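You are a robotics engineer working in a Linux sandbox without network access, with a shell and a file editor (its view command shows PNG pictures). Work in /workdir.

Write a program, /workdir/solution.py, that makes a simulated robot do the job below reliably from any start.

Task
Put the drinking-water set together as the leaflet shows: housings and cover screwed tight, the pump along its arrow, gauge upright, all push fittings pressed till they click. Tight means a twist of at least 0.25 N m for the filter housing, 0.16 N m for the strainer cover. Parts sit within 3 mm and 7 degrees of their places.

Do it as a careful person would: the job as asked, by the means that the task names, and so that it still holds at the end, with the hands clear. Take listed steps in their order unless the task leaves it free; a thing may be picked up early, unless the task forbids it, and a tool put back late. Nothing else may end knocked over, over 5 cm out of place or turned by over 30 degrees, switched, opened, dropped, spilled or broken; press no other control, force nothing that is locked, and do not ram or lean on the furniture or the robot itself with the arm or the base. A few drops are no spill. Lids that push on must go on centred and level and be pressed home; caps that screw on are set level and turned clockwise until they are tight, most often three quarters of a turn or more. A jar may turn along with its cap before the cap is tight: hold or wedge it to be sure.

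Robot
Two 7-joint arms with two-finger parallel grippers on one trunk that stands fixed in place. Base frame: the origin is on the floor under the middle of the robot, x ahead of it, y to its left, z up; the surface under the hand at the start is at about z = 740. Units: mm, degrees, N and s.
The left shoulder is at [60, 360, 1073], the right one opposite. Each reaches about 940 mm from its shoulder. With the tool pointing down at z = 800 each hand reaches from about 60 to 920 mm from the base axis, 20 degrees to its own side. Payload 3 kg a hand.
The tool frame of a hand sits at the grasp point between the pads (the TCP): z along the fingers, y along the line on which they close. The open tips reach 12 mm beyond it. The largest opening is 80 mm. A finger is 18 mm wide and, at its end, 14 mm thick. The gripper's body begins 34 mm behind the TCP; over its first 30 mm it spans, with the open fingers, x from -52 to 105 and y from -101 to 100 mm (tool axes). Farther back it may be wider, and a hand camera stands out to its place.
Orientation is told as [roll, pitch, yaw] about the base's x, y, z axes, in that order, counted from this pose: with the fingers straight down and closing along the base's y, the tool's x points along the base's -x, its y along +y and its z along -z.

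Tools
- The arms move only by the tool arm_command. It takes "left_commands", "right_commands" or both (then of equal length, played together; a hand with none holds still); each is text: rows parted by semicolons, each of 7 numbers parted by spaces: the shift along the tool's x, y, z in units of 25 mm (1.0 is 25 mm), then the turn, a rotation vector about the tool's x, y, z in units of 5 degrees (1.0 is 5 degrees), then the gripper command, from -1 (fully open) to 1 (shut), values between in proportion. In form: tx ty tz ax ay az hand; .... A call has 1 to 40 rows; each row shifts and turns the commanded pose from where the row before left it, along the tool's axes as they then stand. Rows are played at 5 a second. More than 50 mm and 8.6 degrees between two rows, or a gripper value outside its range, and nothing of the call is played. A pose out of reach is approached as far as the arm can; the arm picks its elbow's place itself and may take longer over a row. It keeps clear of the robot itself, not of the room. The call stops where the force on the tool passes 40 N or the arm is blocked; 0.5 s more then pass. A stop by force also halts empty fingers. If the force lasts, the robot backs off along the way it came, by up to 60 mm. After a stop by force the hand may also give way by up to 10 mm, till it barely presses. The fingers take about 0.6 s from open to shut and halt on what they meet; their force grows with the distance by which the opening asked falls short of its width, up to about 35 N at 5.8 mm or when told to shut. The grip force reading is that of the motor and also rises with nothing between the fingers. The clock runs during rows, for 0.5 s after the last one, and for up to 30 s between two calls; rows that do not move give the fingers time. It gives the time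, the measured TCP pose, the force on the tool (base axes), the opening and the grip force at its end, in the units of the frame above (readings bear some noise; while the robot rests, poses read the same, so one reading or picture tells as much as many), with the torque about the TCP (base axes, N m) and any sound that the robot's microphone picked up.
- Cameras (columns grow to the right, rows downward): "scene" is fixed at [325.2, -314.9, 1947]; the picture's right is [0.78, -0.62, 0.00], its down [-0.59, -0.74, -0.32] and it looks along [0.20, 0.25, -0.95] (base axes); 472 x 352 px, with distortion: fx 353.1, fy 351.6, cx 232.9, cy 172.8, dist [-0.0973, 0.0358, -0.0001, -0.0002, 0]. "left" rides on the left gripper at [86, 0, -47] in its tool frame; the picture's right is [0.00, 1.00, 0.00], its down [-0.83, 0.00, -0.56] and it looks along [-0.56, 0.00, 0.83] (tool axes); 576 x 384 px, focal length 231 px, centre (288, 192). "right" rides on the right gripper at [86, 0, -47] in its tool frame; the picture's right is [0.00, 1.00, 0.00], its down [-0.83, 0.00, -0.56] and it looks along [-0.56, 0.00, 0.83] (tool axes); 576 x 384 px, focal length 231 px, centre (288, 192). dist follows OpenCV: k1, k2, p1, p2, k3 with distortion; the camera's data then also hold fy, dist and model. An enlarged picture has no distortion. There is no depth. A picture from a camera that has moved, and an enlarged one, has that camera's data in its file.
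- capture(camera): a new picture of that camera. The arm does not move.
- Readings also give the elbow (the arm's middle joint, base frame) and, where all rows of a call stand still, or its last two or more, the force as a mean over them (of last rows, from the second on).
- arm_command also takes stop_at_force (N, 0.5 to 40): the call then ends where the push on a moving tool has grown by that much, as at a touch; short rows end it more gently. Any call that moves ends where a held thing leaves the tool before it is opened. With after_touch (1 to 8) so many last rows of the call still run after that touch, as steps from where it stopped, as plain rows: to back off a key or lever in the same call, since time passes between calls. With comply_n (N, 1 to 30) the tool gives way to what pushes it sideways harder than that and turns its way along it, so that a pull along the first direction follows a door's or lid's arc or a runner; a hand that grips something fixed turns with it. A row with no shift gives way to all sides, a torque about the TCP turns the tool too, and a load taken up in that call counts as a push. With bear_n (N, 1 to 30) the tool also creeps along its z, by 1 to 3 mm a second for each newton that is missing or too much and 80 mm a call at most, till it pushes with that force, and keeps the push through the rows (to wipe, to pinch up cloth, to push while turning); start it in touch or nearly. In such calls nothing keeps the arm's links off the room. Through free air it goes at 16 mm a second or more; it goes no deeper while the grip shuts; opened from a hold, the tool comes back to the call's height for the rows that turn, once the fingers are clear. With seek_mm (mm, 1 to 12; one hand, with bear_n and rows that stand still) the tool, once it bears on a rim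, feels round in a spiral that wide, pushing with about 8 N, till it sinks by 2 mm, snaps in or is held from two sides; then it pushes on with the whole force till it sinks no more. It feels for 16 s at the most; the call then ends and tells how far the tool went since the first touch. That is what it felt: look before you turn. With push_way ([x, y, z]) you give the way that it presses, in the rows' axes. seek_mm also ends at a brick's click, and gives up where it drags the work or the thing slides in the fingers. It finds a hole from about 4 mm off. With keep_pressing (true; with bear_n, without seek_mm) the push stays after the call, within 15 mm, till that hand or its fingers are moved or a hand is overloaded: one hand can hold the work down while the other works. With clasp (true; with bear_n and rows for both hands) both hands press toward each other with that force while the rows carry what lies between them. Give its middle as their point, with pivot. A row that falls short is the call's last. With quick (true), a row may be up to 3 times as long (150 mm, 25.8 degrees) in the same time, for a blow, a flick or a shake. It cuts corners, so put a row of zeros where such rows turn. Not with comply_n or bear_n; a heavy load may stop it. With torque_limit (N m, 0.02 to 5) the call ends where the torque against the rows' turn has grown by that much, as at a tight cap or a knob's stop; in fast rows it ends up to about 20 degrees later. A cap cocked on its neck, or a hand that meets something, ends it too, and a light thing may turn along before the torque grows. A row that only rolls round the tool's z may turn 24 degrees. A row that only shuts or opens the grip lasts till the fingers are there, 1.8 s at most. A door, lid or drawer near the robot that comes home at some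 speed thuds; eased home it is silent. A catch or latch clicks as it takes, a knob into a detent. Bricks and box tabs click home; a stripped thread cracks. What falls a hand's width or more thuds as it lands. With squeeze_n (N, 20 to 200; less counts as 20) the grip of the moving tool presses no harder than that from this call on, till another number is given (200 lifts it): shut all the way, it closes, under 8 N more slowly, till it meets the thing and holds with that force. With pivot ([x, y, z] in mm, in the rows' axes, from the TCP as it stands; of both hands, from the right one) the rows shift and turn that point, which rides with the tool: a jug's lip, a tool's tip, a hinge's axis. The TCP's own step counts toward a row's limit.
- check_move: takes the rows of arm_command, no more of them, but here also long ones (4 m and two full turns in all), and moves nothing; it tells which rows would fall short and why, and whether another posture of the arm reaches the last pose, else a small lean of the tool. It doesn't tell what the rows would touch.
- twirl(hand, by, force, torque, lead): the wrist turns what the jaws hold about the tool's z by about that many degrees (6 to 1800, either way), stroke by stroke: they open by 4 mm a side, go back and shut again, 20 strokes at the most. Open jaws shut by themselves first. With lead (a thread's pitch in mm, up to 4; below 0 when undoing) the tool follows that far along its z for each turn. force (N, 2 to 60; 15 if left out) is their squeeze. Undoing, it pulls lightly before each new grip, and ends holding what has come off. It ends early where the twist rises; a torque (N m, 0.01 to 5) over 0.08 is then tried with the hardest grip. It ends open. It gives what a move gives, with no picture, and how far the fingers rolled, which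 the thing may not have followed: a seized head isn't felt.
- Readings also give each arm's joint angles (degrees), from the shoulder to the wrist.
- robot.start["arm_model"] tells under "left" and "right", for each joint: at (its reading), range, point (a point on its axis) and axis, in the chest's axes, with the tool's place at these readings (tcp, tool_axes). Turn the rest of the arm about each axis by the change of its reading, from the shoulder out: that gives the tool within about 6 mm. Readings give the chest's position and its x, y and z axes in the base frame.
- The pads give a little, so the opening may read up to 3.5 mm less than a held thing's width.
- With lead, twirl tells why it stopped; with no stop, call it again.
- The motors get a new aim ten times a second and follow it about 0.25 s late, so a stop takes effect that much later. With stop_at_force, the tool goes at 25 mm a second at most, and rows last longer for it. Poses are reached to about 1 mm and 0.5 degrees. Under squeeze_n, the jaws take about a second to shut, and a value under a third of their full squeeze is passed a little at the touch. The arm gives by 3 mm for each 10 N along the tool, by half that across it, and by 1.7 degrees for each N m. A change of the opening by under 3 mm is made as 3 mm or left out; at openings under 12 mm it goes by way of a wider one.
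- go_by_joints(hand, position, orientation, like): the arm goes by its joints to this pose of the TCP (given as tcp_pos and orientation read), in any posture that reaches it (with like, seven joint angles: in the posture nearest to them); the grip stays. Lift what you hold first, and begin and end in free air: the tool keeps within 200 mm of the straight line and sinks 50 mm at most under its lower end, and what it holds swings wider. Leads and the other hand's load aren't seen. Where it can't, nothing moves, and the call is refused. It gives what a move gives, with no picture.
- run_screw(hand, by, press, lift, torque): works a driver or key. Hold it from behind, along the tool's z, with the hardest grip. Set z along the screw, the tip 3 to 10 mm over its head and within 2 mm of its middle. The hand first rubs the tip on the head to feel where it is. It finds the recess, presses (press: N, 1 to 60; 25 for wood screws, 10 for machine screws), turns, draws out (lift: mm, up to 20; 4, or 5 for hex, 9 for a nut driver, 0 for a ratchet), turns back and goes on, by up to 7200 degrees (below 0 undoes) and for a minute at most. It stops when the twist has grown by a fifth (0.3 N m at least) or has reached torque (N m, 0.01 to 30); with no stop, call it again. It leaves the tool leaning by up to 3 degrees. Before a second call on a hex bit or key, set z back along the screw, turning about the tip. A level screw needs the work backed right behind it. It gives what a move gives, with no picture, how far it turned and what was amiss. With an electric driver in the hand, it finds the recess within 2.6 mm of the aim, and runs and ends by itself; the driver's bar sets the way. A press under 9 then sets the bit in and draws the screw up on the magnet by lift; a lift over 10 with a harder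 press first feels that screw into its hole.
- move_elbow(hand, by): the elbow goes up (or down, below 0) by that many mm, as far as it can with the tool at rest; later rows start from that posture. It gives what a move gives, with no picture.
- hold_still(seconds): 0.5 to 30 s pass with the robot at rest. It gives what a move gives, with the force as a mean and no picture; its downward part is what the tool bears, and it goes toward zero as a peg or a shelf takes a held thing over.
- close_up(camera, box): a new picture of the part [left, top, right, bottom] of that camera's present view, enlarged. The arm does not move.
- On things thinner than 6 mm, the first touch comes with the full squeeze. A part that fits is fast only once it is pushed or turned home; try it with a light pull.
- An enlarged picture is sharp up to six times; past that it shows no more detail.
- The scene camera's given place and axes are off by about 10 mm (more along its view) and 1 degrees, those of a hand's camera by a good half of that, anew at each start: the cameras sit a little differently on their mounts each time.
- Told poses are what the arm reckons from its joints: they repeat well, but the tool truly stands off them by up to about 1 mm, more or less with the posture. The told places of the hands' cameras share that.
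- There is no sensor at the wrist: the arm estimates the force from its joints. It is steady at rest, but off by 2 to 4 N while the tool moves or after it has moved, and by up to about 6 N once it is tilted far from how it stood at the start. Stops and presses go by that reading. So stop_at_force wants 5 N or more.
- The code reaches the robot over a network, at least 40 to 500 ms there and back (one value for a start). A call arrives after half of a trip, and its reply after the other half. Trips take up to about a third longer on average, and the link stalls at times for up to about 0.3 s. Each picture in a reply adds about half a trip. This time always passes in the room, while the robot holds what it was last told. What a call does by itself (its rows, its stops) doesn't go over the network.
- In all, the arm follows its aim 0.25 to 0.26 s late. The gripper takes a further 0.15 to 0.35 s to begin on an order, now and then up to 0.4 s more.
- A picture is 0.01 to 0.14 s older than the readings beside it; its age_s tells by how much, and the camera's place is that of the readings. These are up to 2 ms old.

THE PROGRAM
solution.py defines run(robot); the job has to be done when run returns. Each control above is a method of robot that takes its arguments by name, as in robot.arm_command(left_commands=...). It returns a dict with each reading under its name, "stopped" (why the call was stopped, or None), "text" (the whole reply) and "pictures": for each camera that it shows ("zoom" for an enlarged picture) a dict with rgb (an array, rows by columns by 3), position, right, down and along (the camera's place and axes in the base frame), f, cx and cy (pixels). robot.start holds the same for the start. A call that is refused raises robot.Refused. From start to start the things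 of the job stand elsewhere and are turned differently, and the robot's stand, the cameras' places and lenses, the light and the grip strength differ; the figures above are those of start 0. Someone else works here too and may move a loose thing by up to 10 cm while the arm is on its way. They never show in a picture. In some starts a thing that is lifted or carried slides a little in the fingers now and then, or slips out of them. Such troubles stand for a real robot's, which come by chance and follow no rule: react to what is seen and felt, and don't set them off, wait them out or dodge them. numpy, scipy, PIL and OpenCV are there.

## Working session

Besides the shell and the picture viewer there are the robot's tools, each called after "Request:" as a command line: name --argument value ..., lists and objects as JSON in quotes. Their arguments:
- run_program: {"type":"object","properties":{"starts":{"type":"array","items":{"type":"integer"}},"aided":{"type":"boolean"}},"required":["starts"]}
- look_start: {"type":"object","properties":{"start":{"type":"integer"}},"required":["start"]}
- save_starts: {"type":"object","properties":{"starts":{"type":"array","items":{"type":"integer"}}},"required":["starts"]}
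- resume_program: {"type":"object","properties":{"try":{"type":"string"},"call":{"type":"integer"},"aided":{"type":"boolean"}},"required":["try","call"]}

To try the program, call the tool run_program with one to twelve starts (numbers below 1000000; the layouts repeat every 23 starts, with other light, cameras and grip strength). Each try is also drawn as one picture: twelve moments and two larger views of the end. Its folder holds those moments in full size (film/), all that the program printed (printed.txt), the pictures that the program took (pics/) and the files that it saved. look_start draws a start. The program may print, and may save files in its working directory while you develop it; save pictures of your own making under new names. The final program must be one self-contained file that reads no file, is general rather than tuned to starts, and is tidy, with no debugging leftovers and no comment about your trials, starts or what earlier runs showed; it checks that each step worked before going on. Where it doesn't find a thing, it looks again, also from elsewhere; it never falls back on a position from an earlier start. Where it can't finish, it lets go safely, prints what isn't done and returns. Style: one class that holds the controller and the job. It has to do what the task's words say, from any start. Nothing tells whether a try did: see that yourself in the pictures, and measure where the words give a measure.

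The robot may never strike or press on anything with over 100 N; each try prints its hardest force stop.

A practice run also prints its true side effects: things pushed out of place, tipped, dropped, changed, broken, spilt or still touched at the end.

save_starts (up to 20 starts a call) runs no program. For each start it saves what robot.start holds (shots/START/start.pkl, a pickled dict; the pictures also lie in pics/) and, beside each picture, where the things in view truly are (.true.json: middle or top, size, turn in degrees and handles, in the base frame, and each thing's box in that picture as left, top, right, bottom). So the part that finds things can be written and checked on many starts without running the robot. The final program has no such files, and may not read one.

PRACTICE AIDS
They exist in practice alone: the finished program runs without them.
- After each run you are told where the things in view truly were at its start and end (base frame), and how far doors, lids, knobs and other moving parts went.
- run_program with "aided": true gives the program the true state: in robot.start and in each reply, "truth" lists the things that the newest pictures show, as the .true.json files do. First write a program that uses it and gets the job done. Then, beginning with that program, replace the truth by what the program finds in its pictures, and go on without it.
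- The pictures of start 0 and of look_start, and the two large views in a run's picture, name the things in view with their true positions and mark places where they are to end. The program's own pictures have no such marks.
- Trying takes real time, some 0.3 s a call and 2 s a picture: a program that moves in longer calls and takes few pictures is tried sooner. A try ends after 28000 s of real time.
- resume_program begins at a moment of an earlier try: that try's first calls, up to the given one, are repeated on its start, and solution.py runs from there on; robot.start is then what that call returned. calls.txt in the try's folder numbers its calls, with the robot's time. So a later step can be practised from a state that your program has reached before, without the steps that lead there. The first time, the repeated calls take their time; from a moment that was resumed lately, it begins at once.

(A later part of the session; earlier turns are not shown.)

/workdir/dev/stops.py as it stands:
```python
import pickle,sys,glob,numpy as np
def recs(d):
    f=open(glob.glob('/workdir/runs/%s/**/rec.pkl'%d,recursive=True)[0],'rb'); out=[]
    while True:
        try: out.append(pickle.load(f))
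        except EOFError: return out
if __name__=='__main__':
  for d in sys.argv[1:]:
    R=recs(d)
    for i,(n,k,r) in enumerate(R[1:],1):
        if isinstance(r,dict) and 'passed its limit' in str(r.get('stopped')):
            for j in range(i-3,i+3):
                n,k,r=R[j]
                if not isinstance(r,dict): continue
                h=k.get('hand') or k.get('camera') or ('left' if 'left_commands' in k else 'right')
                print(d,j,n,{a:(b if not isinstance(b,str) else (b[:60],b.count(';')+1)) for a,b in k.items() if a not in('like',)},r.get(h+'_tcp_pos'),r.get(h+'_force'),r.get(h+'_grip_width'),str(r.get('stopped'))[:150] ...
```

```bash
cd /workdir; cat dev/src_080/*.py > solution.py; cp -r src /tmp/src_pre70; cat src/30_fit.py src/40_find.py
```

```text
# ---------------------------------------------------------------- fitting shapes to edges

TONES = np.array([[0.30, 0.59, 0.11], [0.9, -0.75, -0.15], [-0.3, -0.6, 0.9]], np.float32)


def make_view(picture, mount):
    """A picture with its camera's pose, corrected by the mount's error."""
    axes = np.array([picture["right"], picture["down"], picture["along"]]).T
    told = pose(picture["position"], Rotation.from_matrix(axes).as_matrix())
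    rgb = np.asarray(picture["rgb"], np.float32)
    return Record(told=told, camera=told @ mount, f=picture["f"], centre=np.array([picture["cx"], picture["cy"]]) - 0.5,
                  rgb=rgb, tones=cv2.GaussianBlur(rgb @ TONES.T, (0, 0), 0.7), blockers=[], known=[])


def pixels(view, points, camera=None):
    camera = view.camera if camera is None else camera
    local = (points - camera[:3, 3]) @ camera[:3, :3]
    return view.centre + view.f * local[..., :2] / np.maximum(local[..., 2:], 1)


def on_level(view, spots, height):
    """Where the rays through pixels meet a level."""
    spots = (np.asarray(spots, float) - view.centre) / view.f
    rays = np.concatenate([spots, np.ones_like(spots[..., :1])], -1) @ view.camera[:3, :3].T
    eye = view.camera[:3, 3]
    return eye + rays * (height - eye[2]) / np.minimum(rays[..., 2:], -1e-3)


def in_picture(view, spots, border=3):
    return np.all((spots > border) & (spots < np.array(view.rgb.shape[1::-1]) - 1 - border), -1)


def blocked(view, points):
    """Which points lie behind one of the view's blockers (solids and their pose)."""
    result = np.zeros(len(points), bool)
    for solids, frame in view.blockers:
        back = inverse(frame)
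        result |= hidden(solids, carry(back, points), carry(back, view.camera[:3, 3]))
    return result


def seen_edges(view, model, frame):
    """The visible edge points of a shape at a pose, with their pixels and normals in the picture."""
    eye = carry(inverse(frame), view.camera[:3, 3])
    points, tangents = outline(model, eye)
    spots = pixels(view, carry(frame, points))
    along = pixels(view, carry(frame, points + 0.1 * tangents)) - spots
    scale = view.f / norm(points - eye)
    keep = in_picture(view, spots) & (norm(along) > 0.03 * scale)
    if not model.clear:
        keep[keep] = ~hidden(model.solids, points[keep], eye)
    keep[keep] = ~blocked(view, carry(frame, points[keep]))
    return Record(points=points[keep], spots=spots[keep], normals=unit(along[keep])[:, ::-1] * (1, -1),
                  scale=view.f / norm(model.middle - eye))


def find_steps(view, edges, span, contrast):
    """For each edge point the offsets (mm) and weights of the clearest colour steps along its normal."""
    stride = max(0.5, span * edges.scale / 40)
    offsets = np.arange(-span * edges.scale - 3 * stride - 2, span * edges.scale + 3 * stride + 2, stride)
    line = edges.spots[:, None] + offsets[:, None] * edges.normals[:, None]
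    profile = 0
    for side in (-2, -1, 0, 1, 2):
        grid = (line + side * max(0.7, stride) * edges.normals[:, None, ::-1] * (1, -1)).astype(np.float32)
        profile = profile + cv2.remap(view.tones, grid, None, cv2.INTER_LINEAR, borderMode=cv2.BORDER_REPLICATE) / 5
    gap = max(1, int(round(1 / stride)))
    slope = norm(profile[:, 2 * gap:] - profile[:, :-2 * gap])
    before, here, after = slope[:, :-2], slope[:, 1:-1], slope[:, 2:]
    peaks = np.where((here > before) & (here >= after), here, 0)
    fine = 0.5 * (before - after) / np.minimum(before - 2 * here + after, -1e-6)
    places = (offsets[gap + 1:-gap - 1] + stride * np.clip(fine, -1, 1)) / edges.scale
    best = np.argsort(-peaks, 1)[:, :5]
    strength = np.take_along_axis(peaks, best, 1) / np.clip(profile[..., :1].mean(1) / 100, 0.45, 1)
    return np.take_along_axis(places, best, 1), strength ** 2 / (strength ** 2 + contrast ** 2)


def agreement(places, weights, offsets, width):
    return weights * np.exp(-0.5 * ((places - offsets[..., None]) / width) ** 2)


def linearised(view, model, arrange, values, spread, span, contrast):
    """For the seen edge points: how the parameters move them, their colour steps, and half a pixel in mm."""
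    frame, camera = arrange(values, view)
    edges = seen_edges(altered(view, camera=camera), model, frame)
    if len(edges.points) < 4:
        return None
    rates = []
    for step in np.diag(spread):
        frame, camera = arrange(values + 1e-3 * step, view)
        moved = pixels(view, carry(frame, edges.points), camera) - edges.spots
        rates.append((moved * edges.normals).sum(1) / edges.scale * 1e3)
    return np.array(rates).T, *find_steps(view, edges, span, contrast), np.full(len(edges.points), 0.5 / edges.scale)


def fit_edges(views, model, arrange, spread, spans=(6, 3, 1.5), contrast=12.0, guesses=300, start=None):
    """Finds the parameters at which a shape's edges lie on colour steps in all views.

    arrange(parameters, view) gives the shape's pose and the camera's; the parameters are expected
    within their spread of zero. Returns them and the share of edges that agree.
    """
    spread, random = np.asarray(spread, float), np.random.default_rng(0)
    values, score = np.zeros(len(spread)) if start is None else start, 0.0
    for stage, span in enumerate(spans):
        seen = list(filter(None, (linearised(view, model, arrange, values, spread, span, contrast) for view in views)))
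        if not seen:
            break
        rates, places, weights, floor = (np.concatenate(parts) for parts in zip(*seen))
        so_far, change = values / spread, np.zeros(len(spread))
        if stage == 0 and guesses:
            samples = random.normal(size=(guesses, len(spread))) * random.uniform(0, 1.3, (guesses, 1))
            some = slice(None, None, max(1, len(rates) // 400))
            marks = agreement(places[some], weights[some], samples @ rates[some].T, span / 5).max(2).mean(1)
            change = samples[np.argmax(marks - 0.004 * (samples ** 2).sum(1))]
        for width in np.geomspace(span / 4, span / 8, 8):
            width = np.hypot(width, floor)
            likely = agreement(places, weights, rates @ change, width[:, None])
            share = likely / (likely.sum(1, keepdims=True) + 0.25)
            trust = 0.15 / width ** 2
            matrix = rates.T @ (rates * (trust * share.sum(1))[:, None]) + np.eye(len(spread))
            change = np.linalg.solve(matrix, rates.T @ (trust * (share * places).sum(1)) - so_far)
        values = values + change * spread
        score = agreement(places, weights, rates @ change, np.hypot(0.3, floor)[:, None]).max(1).mean()
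    return Record(values=values, score=score)


def fit_pose(views, model, frame, spread, axes=None, pivot=None, **options):
    """Fits a shape's pose near a guess; spread is for shifts and turns along the axes, about the pivot."""
    centre = pose(carry(frame, model.middle) if pivot is None else pivot, np.eye(3) if axes is None else axes)
    local = inverse(centre) @ frame

    def arrange(values, view):
        return centre @ nudge(values) @ local, view.camera

    fit = fit_edges(views, model, arrange, np.maximum(spread, 1e-3), **options)
    return altered(fit, frame=centre @ nudge(fit.values) @ local)


# ---------------------------------------------------------------- finding things

# How far a pose may be off its guess, as shifts and turns: of a camera's mount, a resting thing and a leaning one.
MOUNT_SPREAD, ROUGH, ASKEW = (7, 7, 7, 0.6, 0.6, 0.6), (3, 3, 0.6, 0.2, 0.2, 5), (3, 3, 3, 7, 7, 7)
COLOURS = ["grey", "red", "orange", "wood", "blue", "green", "white", "black", "clear", "paper", "steel"]


def plan_view(view, height, low, high, step):
    """The picture as laid on a level, rows along x and columns along y; where it is valid; the points."""
    xs, ys = (np.arange(a, b, step) for a, b in zip(low, high))
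    points = np.stack([*np.meshgrid(xs, ys, indexing="ij"), np.full((len(xs), len(ys)), height)], -1)
    spots = pixels(view, points).astype(np.float32)
    valid = in_picture(view, spots) & (cv2.remap(covered(view, view.blockers), spots, None, cv2.INTER_NEAREST) == 0)
    return cv2.remap(view.rgb, spots, None, cv2.INTER_LINEAR), valid, points


def fill(image, spots, value):
    spots = np.clip(spots, -4000, 4000)
    cv2.fillConvexPoly(image, cv2.convexHull(np.round(spots * 8).astype(np.int32)), value, shift=3)


def covered(view, blockers):
    """The pixels that blockers (solids and their pose) cover."""
    mask = np.zeros(view.rgb.shape[:2], np.uint8)
    for solids, frame in blockers:
        for solid in solids:
            fill(mask, pixels(view, carry(frame, solid.corners)), 1)
    return mask


def find_plate(view):
    """A first guess of the plate's pose, from its pale outline and the dark frame of its tray."""
    step = 3.0
    plan, valid, points = plan_view(view, PLATE_TOP, (380, -600), (960, 500), step)
    pale = np.where(valid, np.log(plan.min(2) + 20), np.nan)
    grid = np.stack([*np.meshgrid(*[np.arange(-75, 76) * step] * 2, indexing="ij"), np.zeros((151, 151))], -1)
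    rises, best, frame = {}, 0.0, None
    for axis, sign in product((0, 1), (-1, 1)):
        change = np.nan_to_num(np.roll(pale, sign, axis) - np.roll(pale, -sign, axis))
        rises[axis, sign] = cv2.dilate(np.clip(change, 0, 0.15), np.ones((4, 4)))
    for yaw in range(-16, 17, 2):
        score = 0
        for centre, half in (((0, 0), PLATE.solids[0].half[:2]), ((FRONT, 0), (23, 44))):
            local = (grid @ turn(yaw * Z))[..., :2] - centre
            for (axis, sign), rise in rises.items():
                line = np.abs(sign * local[..., axis] - half[axis]) < step / 2
                line &= np.abs(local[..., 1 - axis]) < half[1 - axis]
                score = score + cv2.filter2D(rise, -1, np.float32(line) / line.sum(), borderType=cv2.BORDER_CONSTANT)
        if score.max() > best:
            best, frame = score.max(), pose(points.reshape(-1, 3)[score.argmax()], turn(yaw * Z))
    return frame


def fit_plate(view, guess):
    """The plate's pose near a rough guess; None if it doesn't show there."""
    fit = fit_pose([view], PLATE, guess, (10, 10, 6, 0.7, 0.7, 1.2), spans=(20, 10, 5, 3), guesses=1500)
    return fit if fit.score > 0.42 else None


def calibrate(views, plate):
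    """The plate's pose and the error of a camera's mount, from views of the plate from several sides."""
    good = [(view, fit) for view in views if (fit := fit_plate(view, plate))]
    if len(good) < 3:
        return None

    def arrange(values, view):
        return plate @ nudge(values[:6]), view.told @ nudge(values[6:])

    def misses(values):
        gaps = [carry(inverse(arrange(values, view)[1]) @ arrange(values, view)[0], PLATE.hull[:8])
                - carry(inverse(view.camera) @ fit.frame, PLATE.hull[:8]) for view, fit in good]
        return np.r_[np.ravel(gaps) / 2, values / spread]

    spread = np.r_[20, 20, 0.5, 0.1, 0.1, 3, MOUNT_SPREAD]
    rough = least_squares(misses, np.zeros(12)).x
    fit = fit_edges([view for view, _ in good], PLATE, arrange, spread, spans=(4, 3, 2), start=rough, guesses=0)
    return Record(plate=plate @ nudge(fit.values[:6]), mount=nudge(fit.values[6:]))


def resting(model, axes, middle, level):
    """The pose of a shape with these axes that rests on a level, its middle over a point."""
    place = np.append(middle[:2] - (axes @ model.middle)[:2], level - (model.hull @ axes[2]).min())
    return pose(place, axes)


def ramp(values, low, high):
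    return np.clip((values - low) / (high - low), 0, 1)


def blur(image, width):
    return cv2.GaussianBlur(image, (0, 0), width)


def table_tones(tones, bare, grid):
    """The tones that the bare table would show at each pixel of a coarse grid, under its uneven light."""
    u, v = np.moveaxis(grid / grid[-1, -1] * 2 - 1, -1, 0)
    terms = np.stack([u ** i * v ** j for i in range(5) for j in range(5 - i)], -1)
    table = usual = np.median(tones[bare] if bare.sum() > 20 else tones.reshape(-1, 3), 0)
    for leeway in (3, 2, 1.5, 1, 1, 1, 1):
        weight = (bare * np.exp(-(((tones - table) / (0.2, 0.03, 0.04) / leeway) ** 2).sum(-1)))[..., None]
        weighted = (terms * weight).reshape(-1, terms.shape[-1]).T
        matrix = weighted @ terms.reshape(weighted.T.shape) + 0.1 * np.eye(len(weighted))
        smooth = usual + terms @ np.linalg.solve(matrix, weighted @ (tones - usual).reshape(-1, 3))
        table = smooth + blur((tones - smooth) * weight, 6) / (blur(weight, 6)[..., None] + 0.02)
    return table


def colour_shares(tones, fixtures, plate):
    """For each colour, how much each pixel is of it (0 to 1), from its lightness, redness and blueness."""
    light, a, b = np.moveaxis(tones, -1, 0)
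    vivid, red = np.hypot(a, b), ramp(a + 3 * b, -0.1, 0.15) * ramp(a, 0.3, 0.55)
    streaks = blur(np.abs(light - blur(light, 2)), 2)
    teal = blur(np.clip(-a - 0.25 * np.maximum(b, 0), -0.02, 0.08), 1.5)
    teal += np.clip(streaks - 1.3 * np.percentile(streaks, 30), 0, 0.012) * ramp(teal, -0.002, 0.006)
    relief = light - fixtures * np.median(np.append(light[plate], 0))
    unlike = ramp(np.abs(relief) + 1.5 * vivid + 3 * streaks, 0.2, 0.45)
    bright = np.where(fixtures, 0.5 + 0.5 * unlike * ramp(relief, -0.05, 0.1), ramp(light, 0.05, 0.28))
    return dict(grey=np.full_like(a, 0.5),
                red=red,
                orange=ramp(a, 0.2, 0.42) * ramp(-b, 0.15, 0.35) * (1 - red),
                wood=ramp(a, 0.09, 0.17) * ramp(-b, 0.15, 0.25) * (1 - red),
                blue=ramp(b - a, 0.3, 0.55) * ramp(-a, 0.05, 0.2) * ramp(b, 0.1, 0.25),
                green=ramp(-a, 0.12, 0.25) * ramp(-b, 0.12, 0.25),
                white=bright * ramp(vivid, 0.2, 0.12),
                black=ramp(-np.minimum(light, relief + 0.15), 0.25, 0.5) * ramp(vivid, 0.55, 0.35),
                clear=ramp(teal, 0.008, 0.03) * ramp(np.abs(light), 0.6, 0.4) * ramp(vivid, 0.35, 0.25),
                paper=ramp(a - b, 0.04, 0.1) * ramp(vivid, 0.35, 0.25),
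                steel=unlike * ramp(a - b, 0.3, 0.15))


def paint(view, bench):
    """Gives a view, for each pixel, how much it is of each colour (-1 to 1), judged against the bare table.

    The view's blockers are the fingers, then the plate, then the other fixtures.
    """
    logs = np.log(blur(view.rgb, 0.8) + 8)
    tones = np.stack([logs.mean(2), logs[..., 0] - logs[..., 1], logs[..., 2] - logs[..., 1]], -1)
    small, size = cv2.resize(tones, None, fx=0.125, fy=0.125, interpolation=cv2.INTER_NEAREST), tones.shape[1::-1]
    grid = np.stack(np.meshgrid(*(np.arange(n) * 8 for n in small.shape[1::-1])), -1)
    ground = on_level(view, grid, TABLE)[..., :2]
    over = np.uint8(np.all((ground > bench[0]) & (ground < bench[1]), -1))
    fingers, plate, fixtures = (covered(view, view.blockers[part]) > 0 for part in np.s_[:1, 1:2, 1:])
    view.free = (cv2.resize(over, size, interpolation=cv2.INTER_NEAREST) > 0) & ~fingers
    table = cv2.resize(table_tones(small, (view.free & ~fixtures)[::8, ::8], grid), size)
    shares = colour_shares(tones - table, fixtures, plate)
    view.colours, view.known = np.float32(np.stack([shares[colour] for colour in COLOURS]) * 2 - 1), []


def render(view, model, frame, size, corner=(0, 0), scale=1.0):
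    """The number of the colour that a shape shows in each pixel of a part of the picture; 255 beside it."""
    image = np.full(size[::-1], 255, np.uint8)
    eye = carry(inverse(frame), view.camera[:3, 3])
    for i in np.argsort([-norm(solid.centre - eye) for solid in model.solids]):
        marks = [mark for mark in model.marks if mark.bearer == i and (eye[2] - mark.corners[0, 2]) * mark.facing > 0]
        for face in [model.solids[i]] + marks:
            colour = face.colour.replace("pale", "grey" if abs(frame[2, 2]) > 0.8 else "white")
            fill(image, (pixels(view, carry(frame, face.corners)) - corner) * scale, COLOURS.index(colour))
    return image


def evidence(views, model, frame):
    """How far the colours speak for a shape at a pose: in mm2 of its seen area, and as a share of that area."""
    gains, areas = 0.0, 0.0
    for view in views:
        spots = pixels(view, carry(frame, model.hull))
        scale = view.f / max((carry(frame, model.middle) - view.camera[:3, 3]) @ view.camera[:3, 2], 30)
        border = int(min(2 + 4 * scale, 25))
        low = np.maximum(spots.min(0).astype(int) - border, 0)
        high = np.minimum(spots.max(0).astype(int) + border + 1, view.rgb.shape[1::-1])
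        window = slice(low[1], high[1]), slice(low[0], high[0])
        if np.any(high - low < 4) or not view.free[window].any():
            continue
        labels, free = render(view, model, frame, high - low, low), view.free[window]
        inside = np.uint8(labels < 255)
        counts = np.bincount((labels * inside).ravel(), minlength=len(COLOURS))
        counts[0] = 0
        if not counts.any():
            continue
        colours = view.colours[(slice(None), *window)]
        weights = (np.minimum(np.sqrt(counts.max() / np.maximum(counts, 1)), 3) * (counts > 0))[labels * inside] * free
        around = (cv2.dilate(inside, np.ones((2 * border - 1,) * 2)) > cv2.dilate(inside, np.ones((3, 3)))) & free
        marks = np.take_along_axis(colours, (labels * inside)[None], 0)[0]
        spill = np.maximum(colours[counts > 0].max(0)[around], 0).sum()
        gains += ((marks * weights).sum() - 0.7 * spill) / max(scale, 1.0) ** 2
        areas += weights[marks != 0].sum() / max(scale, 1.0) ** 2
    return Record(gain=gains, share=gains / (areas + 0.1 * model.reach ** 2))


def top_points(model, axes):
    """Points on the upper side of a resting shape, counted from its middle's foot, and their colours."""
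    frame = resting(model, axes, np.zeros(2), 0)
    above = Record(camera=pose(1e4 * Z, DOWN), f=1e4, centre=np.array([150.0, 150.0]))
    labels = render(above, model, frame, (300, 300))
    inner = (cv2.erode(labels, np.ones((3, 3))) == cv2.dilate(labels, np.ones((3, 3)))) & (labels > 0) & (labels < 255)
    spots = np.random.default_rng(0).permutation(np.argwhere(inner))[:40]
    columns = on_level(above, spots[:, ::-1], 0)[:, None] + np.arange(120, 0, -1)[:, None] * Z
    first = np.argmax(distance_to(model.solids, carry(inverse(frame), columns)) < 0.5, 1)
    return columns[np.arange(len(spots)), first], labels[tuple(spots.T)]


def search(views, sort, rests, level, area, askew):
    """Poses within the arms' range at which the views' colours speak for a thing of that sort."""
    step, model, count = 3.0, sort.shape, 2 if askew else 5
    grid = np.stack(np.meshgrid(*(np.arange(a, b, step) for a, b in zip(*area)), indexing="ij"), -1)
    rim_width = int(model.reach / step) + 2
    layers = {}

    def layer(colour, height):
        if (colour, height) not in layers:
            total, seen = 0, 0
            for view in views:
                spots = np.float32(pixels(view, np.dstack([grid, np.full(grid.shape[:2], level + height)])))
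                free = cv2.remap(np.float32(view.free), spots, None, cv2.INTER_NEAREST)
                total, seen = total + free * cv2.remap(view.colours[colour], spots, None, cv2.INTER_LINEAR), seen + free
            layers[colour, height] = np.pad(total / np.maximum(seen, 1), rim_width)
        return layers[colour, height]

    found = []
    for rest in rests:
        points, labels = top_points(model, rest)
        heights = np.round(points[:, 2] / 5) * 5
        repeats = sort.spins if abs(rest[2, 2]) > 0.99 else 1
        yaws = np.arange(0, 360 / repeats, np.clip(500 / model.reach, 3, 15))
        scores, guesses = [], []
        for yaw in yaws:
            shifts = np.round(points @ turn(-yaw * Z) / step).astype(int) + rim_width
            scores.append(sum(layer(label, height)[i:i + grid.shape[0], j:j + grid.shape[1]]
                              for (i, j, _), label, height in zip(shifts, labels, heights)) / len(points))
        best, which = np.max(scores, 0) * (shoulder_distance(grid) < 960), np.argmax(scores, 0)
        for _ in range(3 * count):
            cell = np.unravel_index(best.argmax(), best.shape)
            if best[cell] < 0.05:
                break
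            for back in (0, 180)[:1 + (repeats == 1)]:
                guesses.append(resting(model, turn((yaws[which[cell]] + back) * Z) @ rest, grid[cell], level))
            best[norm(grid - grid[cell]) < 0.6 * model.reach] = -1
        guesses = [frame for frame in guesses if askew or gap(views[0], model, frame) > -9]
        hits = (climb(views, model, frame, askew)
                for frame in sorted(guesses, key=lambda frame: -evidence(views, model, frame).share))
        found += islice((hit for hit in hits if gap(views[0], model, hit.frame) > -6 - 4 * askew), count)
    return [hit for hit in found if hit.share > 0.1]


def gap(view, model, frame):
    """How far a shape at a pose keeps from the view's blockers and known things."""
    points = np.maximum(carry(frame, model.hull), (-np.inf, -np.inf, TABLE + 11))
    return min(distance_to(solids, carry(inverse(place), points)).min() for solids, place in view.blockers + view.known)


def climb(views, model, frame, askew=False):
    """Shifts and turns a resting pose, and with askew lifts and tilts it, for as long as its colours fit better."""
    best = evidence(views, model, frame)
    for size in (5.0, 2.0):
        for stride in np.diag(np.repeat([size, 60 * size / model.reach], 3))[([0, 1, 5] + [2, 3, 4] * askew) * 2]:
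            for way in (stride, -stride):
                for _ in range(8):
                    about = pose(carry(frame, model.middle))
                    moved = about @ nudge(way) @ inverse(about) @ frame
                    mark = evidence(views, model, moved)
                    if mark.gain <= best.gain + 1:
                        break
                    frame, best = moved, mark
    return altered(best, frame=frame)


def on_table(sort, frame):
    """A measured pose, raised if it lies under the table's top."""
    return shifted(frame, max(0, TABLE - carry(frame, sort.shape.hull)[:, 2].min()) * Z)


def fit_part(views, sort, frame, spread, spans=(5, 2.5, 1.5), **options):
    return fit_pose(views, sort.shape, frame, spread, spans=spans, contrast=5 if sort.shape.clear else 12, **options)


def best_of(fits):
    return max(fits, key=lambda fit: fit.score)


def fit_twins(views, sort, frame, spread, **options):
    """The best fit near a pose and, for a thing that is easily taken for its reverse, the best reversed one."""
    def fit_near(guess):
        return fit_part(views, sort, guess, spread, **options)

    if sort.twin is None:
        return [fit_near(frame)]
    slides = (0, -4, 4) if sort.shape.clear and abs(frame[2, 2]) < 0.5 else (0,)
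    fits = [best_of(fit_near(twin @ pose(slide * Z)) for slide in slides) for twin in (frame, frame @ sort.twin)]
    return [best_of([own, fit_near(other.frame @ sort.twin)]) for own, other in (fits, fits[::-1])]


def fit_hanging(view, seat):
    """The best fit of a ring that has caught on its head with one side."""
    frames = [pose(seat[:3, 3] + 10.5 * Z, turn(21 * axis)) for axis in circle(1, (0, 0, 0), count=12)]
    return best_of(fit_part([view], RING, frame, (1.5, 1.5, 1.5, 4, 4, 0.1), guesses=100) for frame in frames)


def face_label(view, frame):
    """A gauge's pose, turned to where the blue label shows on its dial."""
    ring = np.array([circle(radius, (0, 0, 39), count=120) for radius in (11.5, 12.7, 14)])
    red, _, blue = cv2.remap(view.rgb, np.float32(pixels(view, carry(frame, ring))), None, cv2.INTER_LINEAR).mean(0).T
    blueness = np.maximum(blue - red - np.median(blue - red) - 10, 0) ** 2
    return frame @ pose(axes=turn(heading(-blueness @ ring[1]) * Z)) if blueness.sum() > 1000 else frame


def merit(hit):
    return hit.share + 1.5 * hit.score


def match(views, sort, rests, level, area, askew=False):
    """The pose that colours and edges speak for most, and whether it is beyond doubt; None if nothing fits.

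    With askew, the thing may lie on or against another one.
    """
    hits, spread = search(views, sort, rests, level, area, askew), ASKEW if askew else ROUGH
    for hit in hits:
        fit = fit_part(views, sort, hit.frame, spread, (6, 3), guesses=1500 if askew else 100)
        hit.frame, hit.score, hit.askew = fit.frame, fit.score, askew
        if sort.shape.clear:
            hit.sure = hit.score > 0.2 and hit.share > min(0.45, 0.8 - hit.score)
        else:
            hit.sure = hit.score > 0.31 and hit.share > 0.66 - hit.score
    best = max(hits, key=merit, default=None)
    if best:
        fits = fit_twins(views, sort, best.frame, spread, guesses=100)[:1 + sort.shape.clear]
        best.frame = on_table(sort, max(fits, key=lambda fit: fit.score + 0.02 * fit.frame[2, 2]).frame)
    return best


def find_leaflet(views, plate):
    """The leaflet's pose; it leans somewhere behind the plate."""
    guesses = [plate @ pose((x, y, TABLE - PLATE_TOP), LEAFLET.rests[0])
               for x in range(100, 360, 40) for y in range(-240, 241, 40)]
    fits = (fit_part(views, LEAFLET, guess, (20, 25, 0.1, 0.1, 0.1, 8), (50, 20, 8, 3), guesses=600)
            for guess in guesses)
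    return max(fits, key=lambda fit: fit.score + 0.2 * evidence(views, LEAFLET.shape, fit.frame).share)


def set_aside(views, solids, frame):
    """Keeps the pixels of a known thing out of later searches."""
    for view in views:
        view.known.append((solids, frame))
        view.free &= cv2.dilate(covered(view, [(solids, frame)]), np.ones((3, 3))) == 0
```

```bash
cd /workdir; cat dev/play.py dev/ed.py dev/x_rec.py dev/x_drop.py; cat dev/mkx.sh; nproc; free -g
```

```text
"""play.py SRCDIR rundir.. : replays recorded replies against the code and compares the calls"""
import sys,glob,numpy as np,time
sys.path.insert(0,'/workdir/dev')
from stops import recs
class Diverged(BaseException): pass
def same(a,b):
    if isinstance(a,str) and a[:1] in '-0123456789':
        a,b=(np.array(x.replace(';',' ').split(),float) for x in (a,b)); return a.shape==b.shape and np.allclose(a,b,atol=2e-3)
    if isinstance(a,str): return a==b
    return np.allclose(a,b,atol=2e-2)
class Fake:
    class Refused(Exception): pass
    def __init__(s,R): s.R,s.start,s.i=R,R[0],0
    def __getattr__(s,name):
        def call(**k):
            s.i+=1
            if s.i>=len(s.R): raise Diverged('more calls')
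            n,k0,r=s.R[s.i]
            if n!=name or set(k)!=set(k0) or not all(same(k[x],k0[x]) for x in k): raise Diverged('%d: %s %s\n vs %s %s'%(s.i,name,str(k)[:300],n,str(k0)[:300]))
            if isinstance(r,str): raise s.Refused(r)
            return r
        return call
def code(d,extra=''):
    g={}; src=''.join(open(f).read() for f in sorted(glob.glob(d+'/*.py'))) if not d.endswith('.py') else open(d).read()
    exec(compile(src+extra,'solution','exec'),g); return g
if __name__=='__main__':
    for d in sys.argv[2:]:
        x=glob.glob('/workdir/dev/extra_%s.py'%d[:3])
        g=code(sys.argv[1],open(x[0]).read() if x else ''); out=[]; g['print']=lambda *a: out.append(' '.join(map(str,a)))
        r=Fake(recs(d)); t=time.time()
        try: g['run'](r); print(d,'same' if r.i==len(r.R)-1 else 'SHORT',r.i,out[-1],'%.0fs'%(time.time()-t))
        except Diverged as e: print(d,'DIVERGED',e,out[-1:])
def sub(f,a,b,n=1):
    import glob
    f=glob.glob('/workdir/src/%s*'%f)[0]; s=open(f).read(); assert a in s,(f,a); open(f,'w').write(s.replace(a,b,n))

# ---- dev: record all calls
import pickle as _pk
class _Rec:
    def __init__(s, robot):
        s._r, s.start, s.Refused = robot, robot.start, robot.Refused
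        s._f = open('rec.pkl', 'wb'); _pk.dump(dict(robot.start), s._f)
    def __getattr__(s, name):
        def call(**k):
            try: r = getattr(s._r, name)(**k)
            except s.Refused as e:
                _pk.dump((name, k, str(e)), s._f); s._f.flush(); raise
            _pk.dump((name, k, dict(r)), s._f); s._f.flush()
            return r
        return call
def run(robot):
    Assembler(_Rec(robot)).run()

# ---- dev: injected drops
_rng = [None]
_oldtake = Assembler.take
def _take(s, leg):
    r = _oldtake(s, leg)
    if _rng[0] is None: _rng[0] = np.random.default_rng(int(abs(s.robot.start['left_tcp_pos'][0] * 10) + SALT + abs(s.mounts['left'][0, 3]) * 100))
    g, th = _rng[0], leg.thing
    p, most, where = next((v for k, v in DROPS.items() if k in th.sort.name), (0, 0, ''))
    if r and getattr(th, 'drops', 0) < most and g.uniform() < p and leg.last:
        th.drops = getattr(th, 'drops', 0) + 1
        a, b = th.frame[:3, 3], leg.target[:3, 3]
        for _ in range(200):
            u = g.uniform(0, 1); q = a + u * (b - a) + g.normal(0, 8, 3)
            l = np.abs(carry(inverse(s.plates['right']), q)[:2])
            if (where == 'plate') == (l[0] < 95 and l[1] < 190): break
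        tool = (leg.target @ s.held.grip) if u > .5 else s.tool()
        tool = pose(tool[:3, 3] + (q - (tool @ inverse(s.held.grip))[:3, 3]), tool[:3, :3])
        pts = np.concatenate([hand_points(tool[None], 80), carry((tool @ inverse(s.held.grip))[None], th.sort.shape.hull)], 1)
        tool = shifted(tool, (g.uniform(14, 34) - headroom(height_maps(s.others(th), TABLE + 62)[-1:], pts).item()) * Z)
        s.go(tool)
        w = s.openings[s.hand]; s.jaws(80.0); s.play(np.zeros((3, 6))); s.jaws(w)
        print('DROPPED', th.sort.name, (tool @ inverse(s.held.grip))[:3, 3], 'c=%d' % _N[0])
        raise RuntimeError('injected')
    return r
Assembler.take = _take
_oldmount = Assembler.mount
def _mount(s, step):
    try: return _oldmount(s, step)
    except RuntimeError as e:
        print('stopped: GAVE UP', e)
        if s.held or step.sort is PUMP: raise
        ths = [t for t in s.things if t.sort.name == step.sort.name and t.loose]
        ths[0].loose = False
        return False
Assembler.mount = _mount
_oldprint = print
def print(*a):
    if str(a[0]).startswith(('DROPPED', 'injected', 'looking', 'the arm was stopped: stopped in row')):
        with open('trace.txt', 'a') as f: f.write(' '.join(str(x) for x in a) + '\n')
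    else: _oldprint(*a)
#!/bin/bash
# mkx.sh "DROPS dict" salt [mk args]
cd /workdir; (cat dev/x_drop.py; echo "DROPS=$1"; echo "SALT=$2") > /tmp/x.py; shift; shift; python3 dev/mk.py "$@" --exp /tmp/x.py
2
               total        used        free      shared  buff/cache   available
Mem:               3           0           3           0           0           3
Swap:              0           0           0
```

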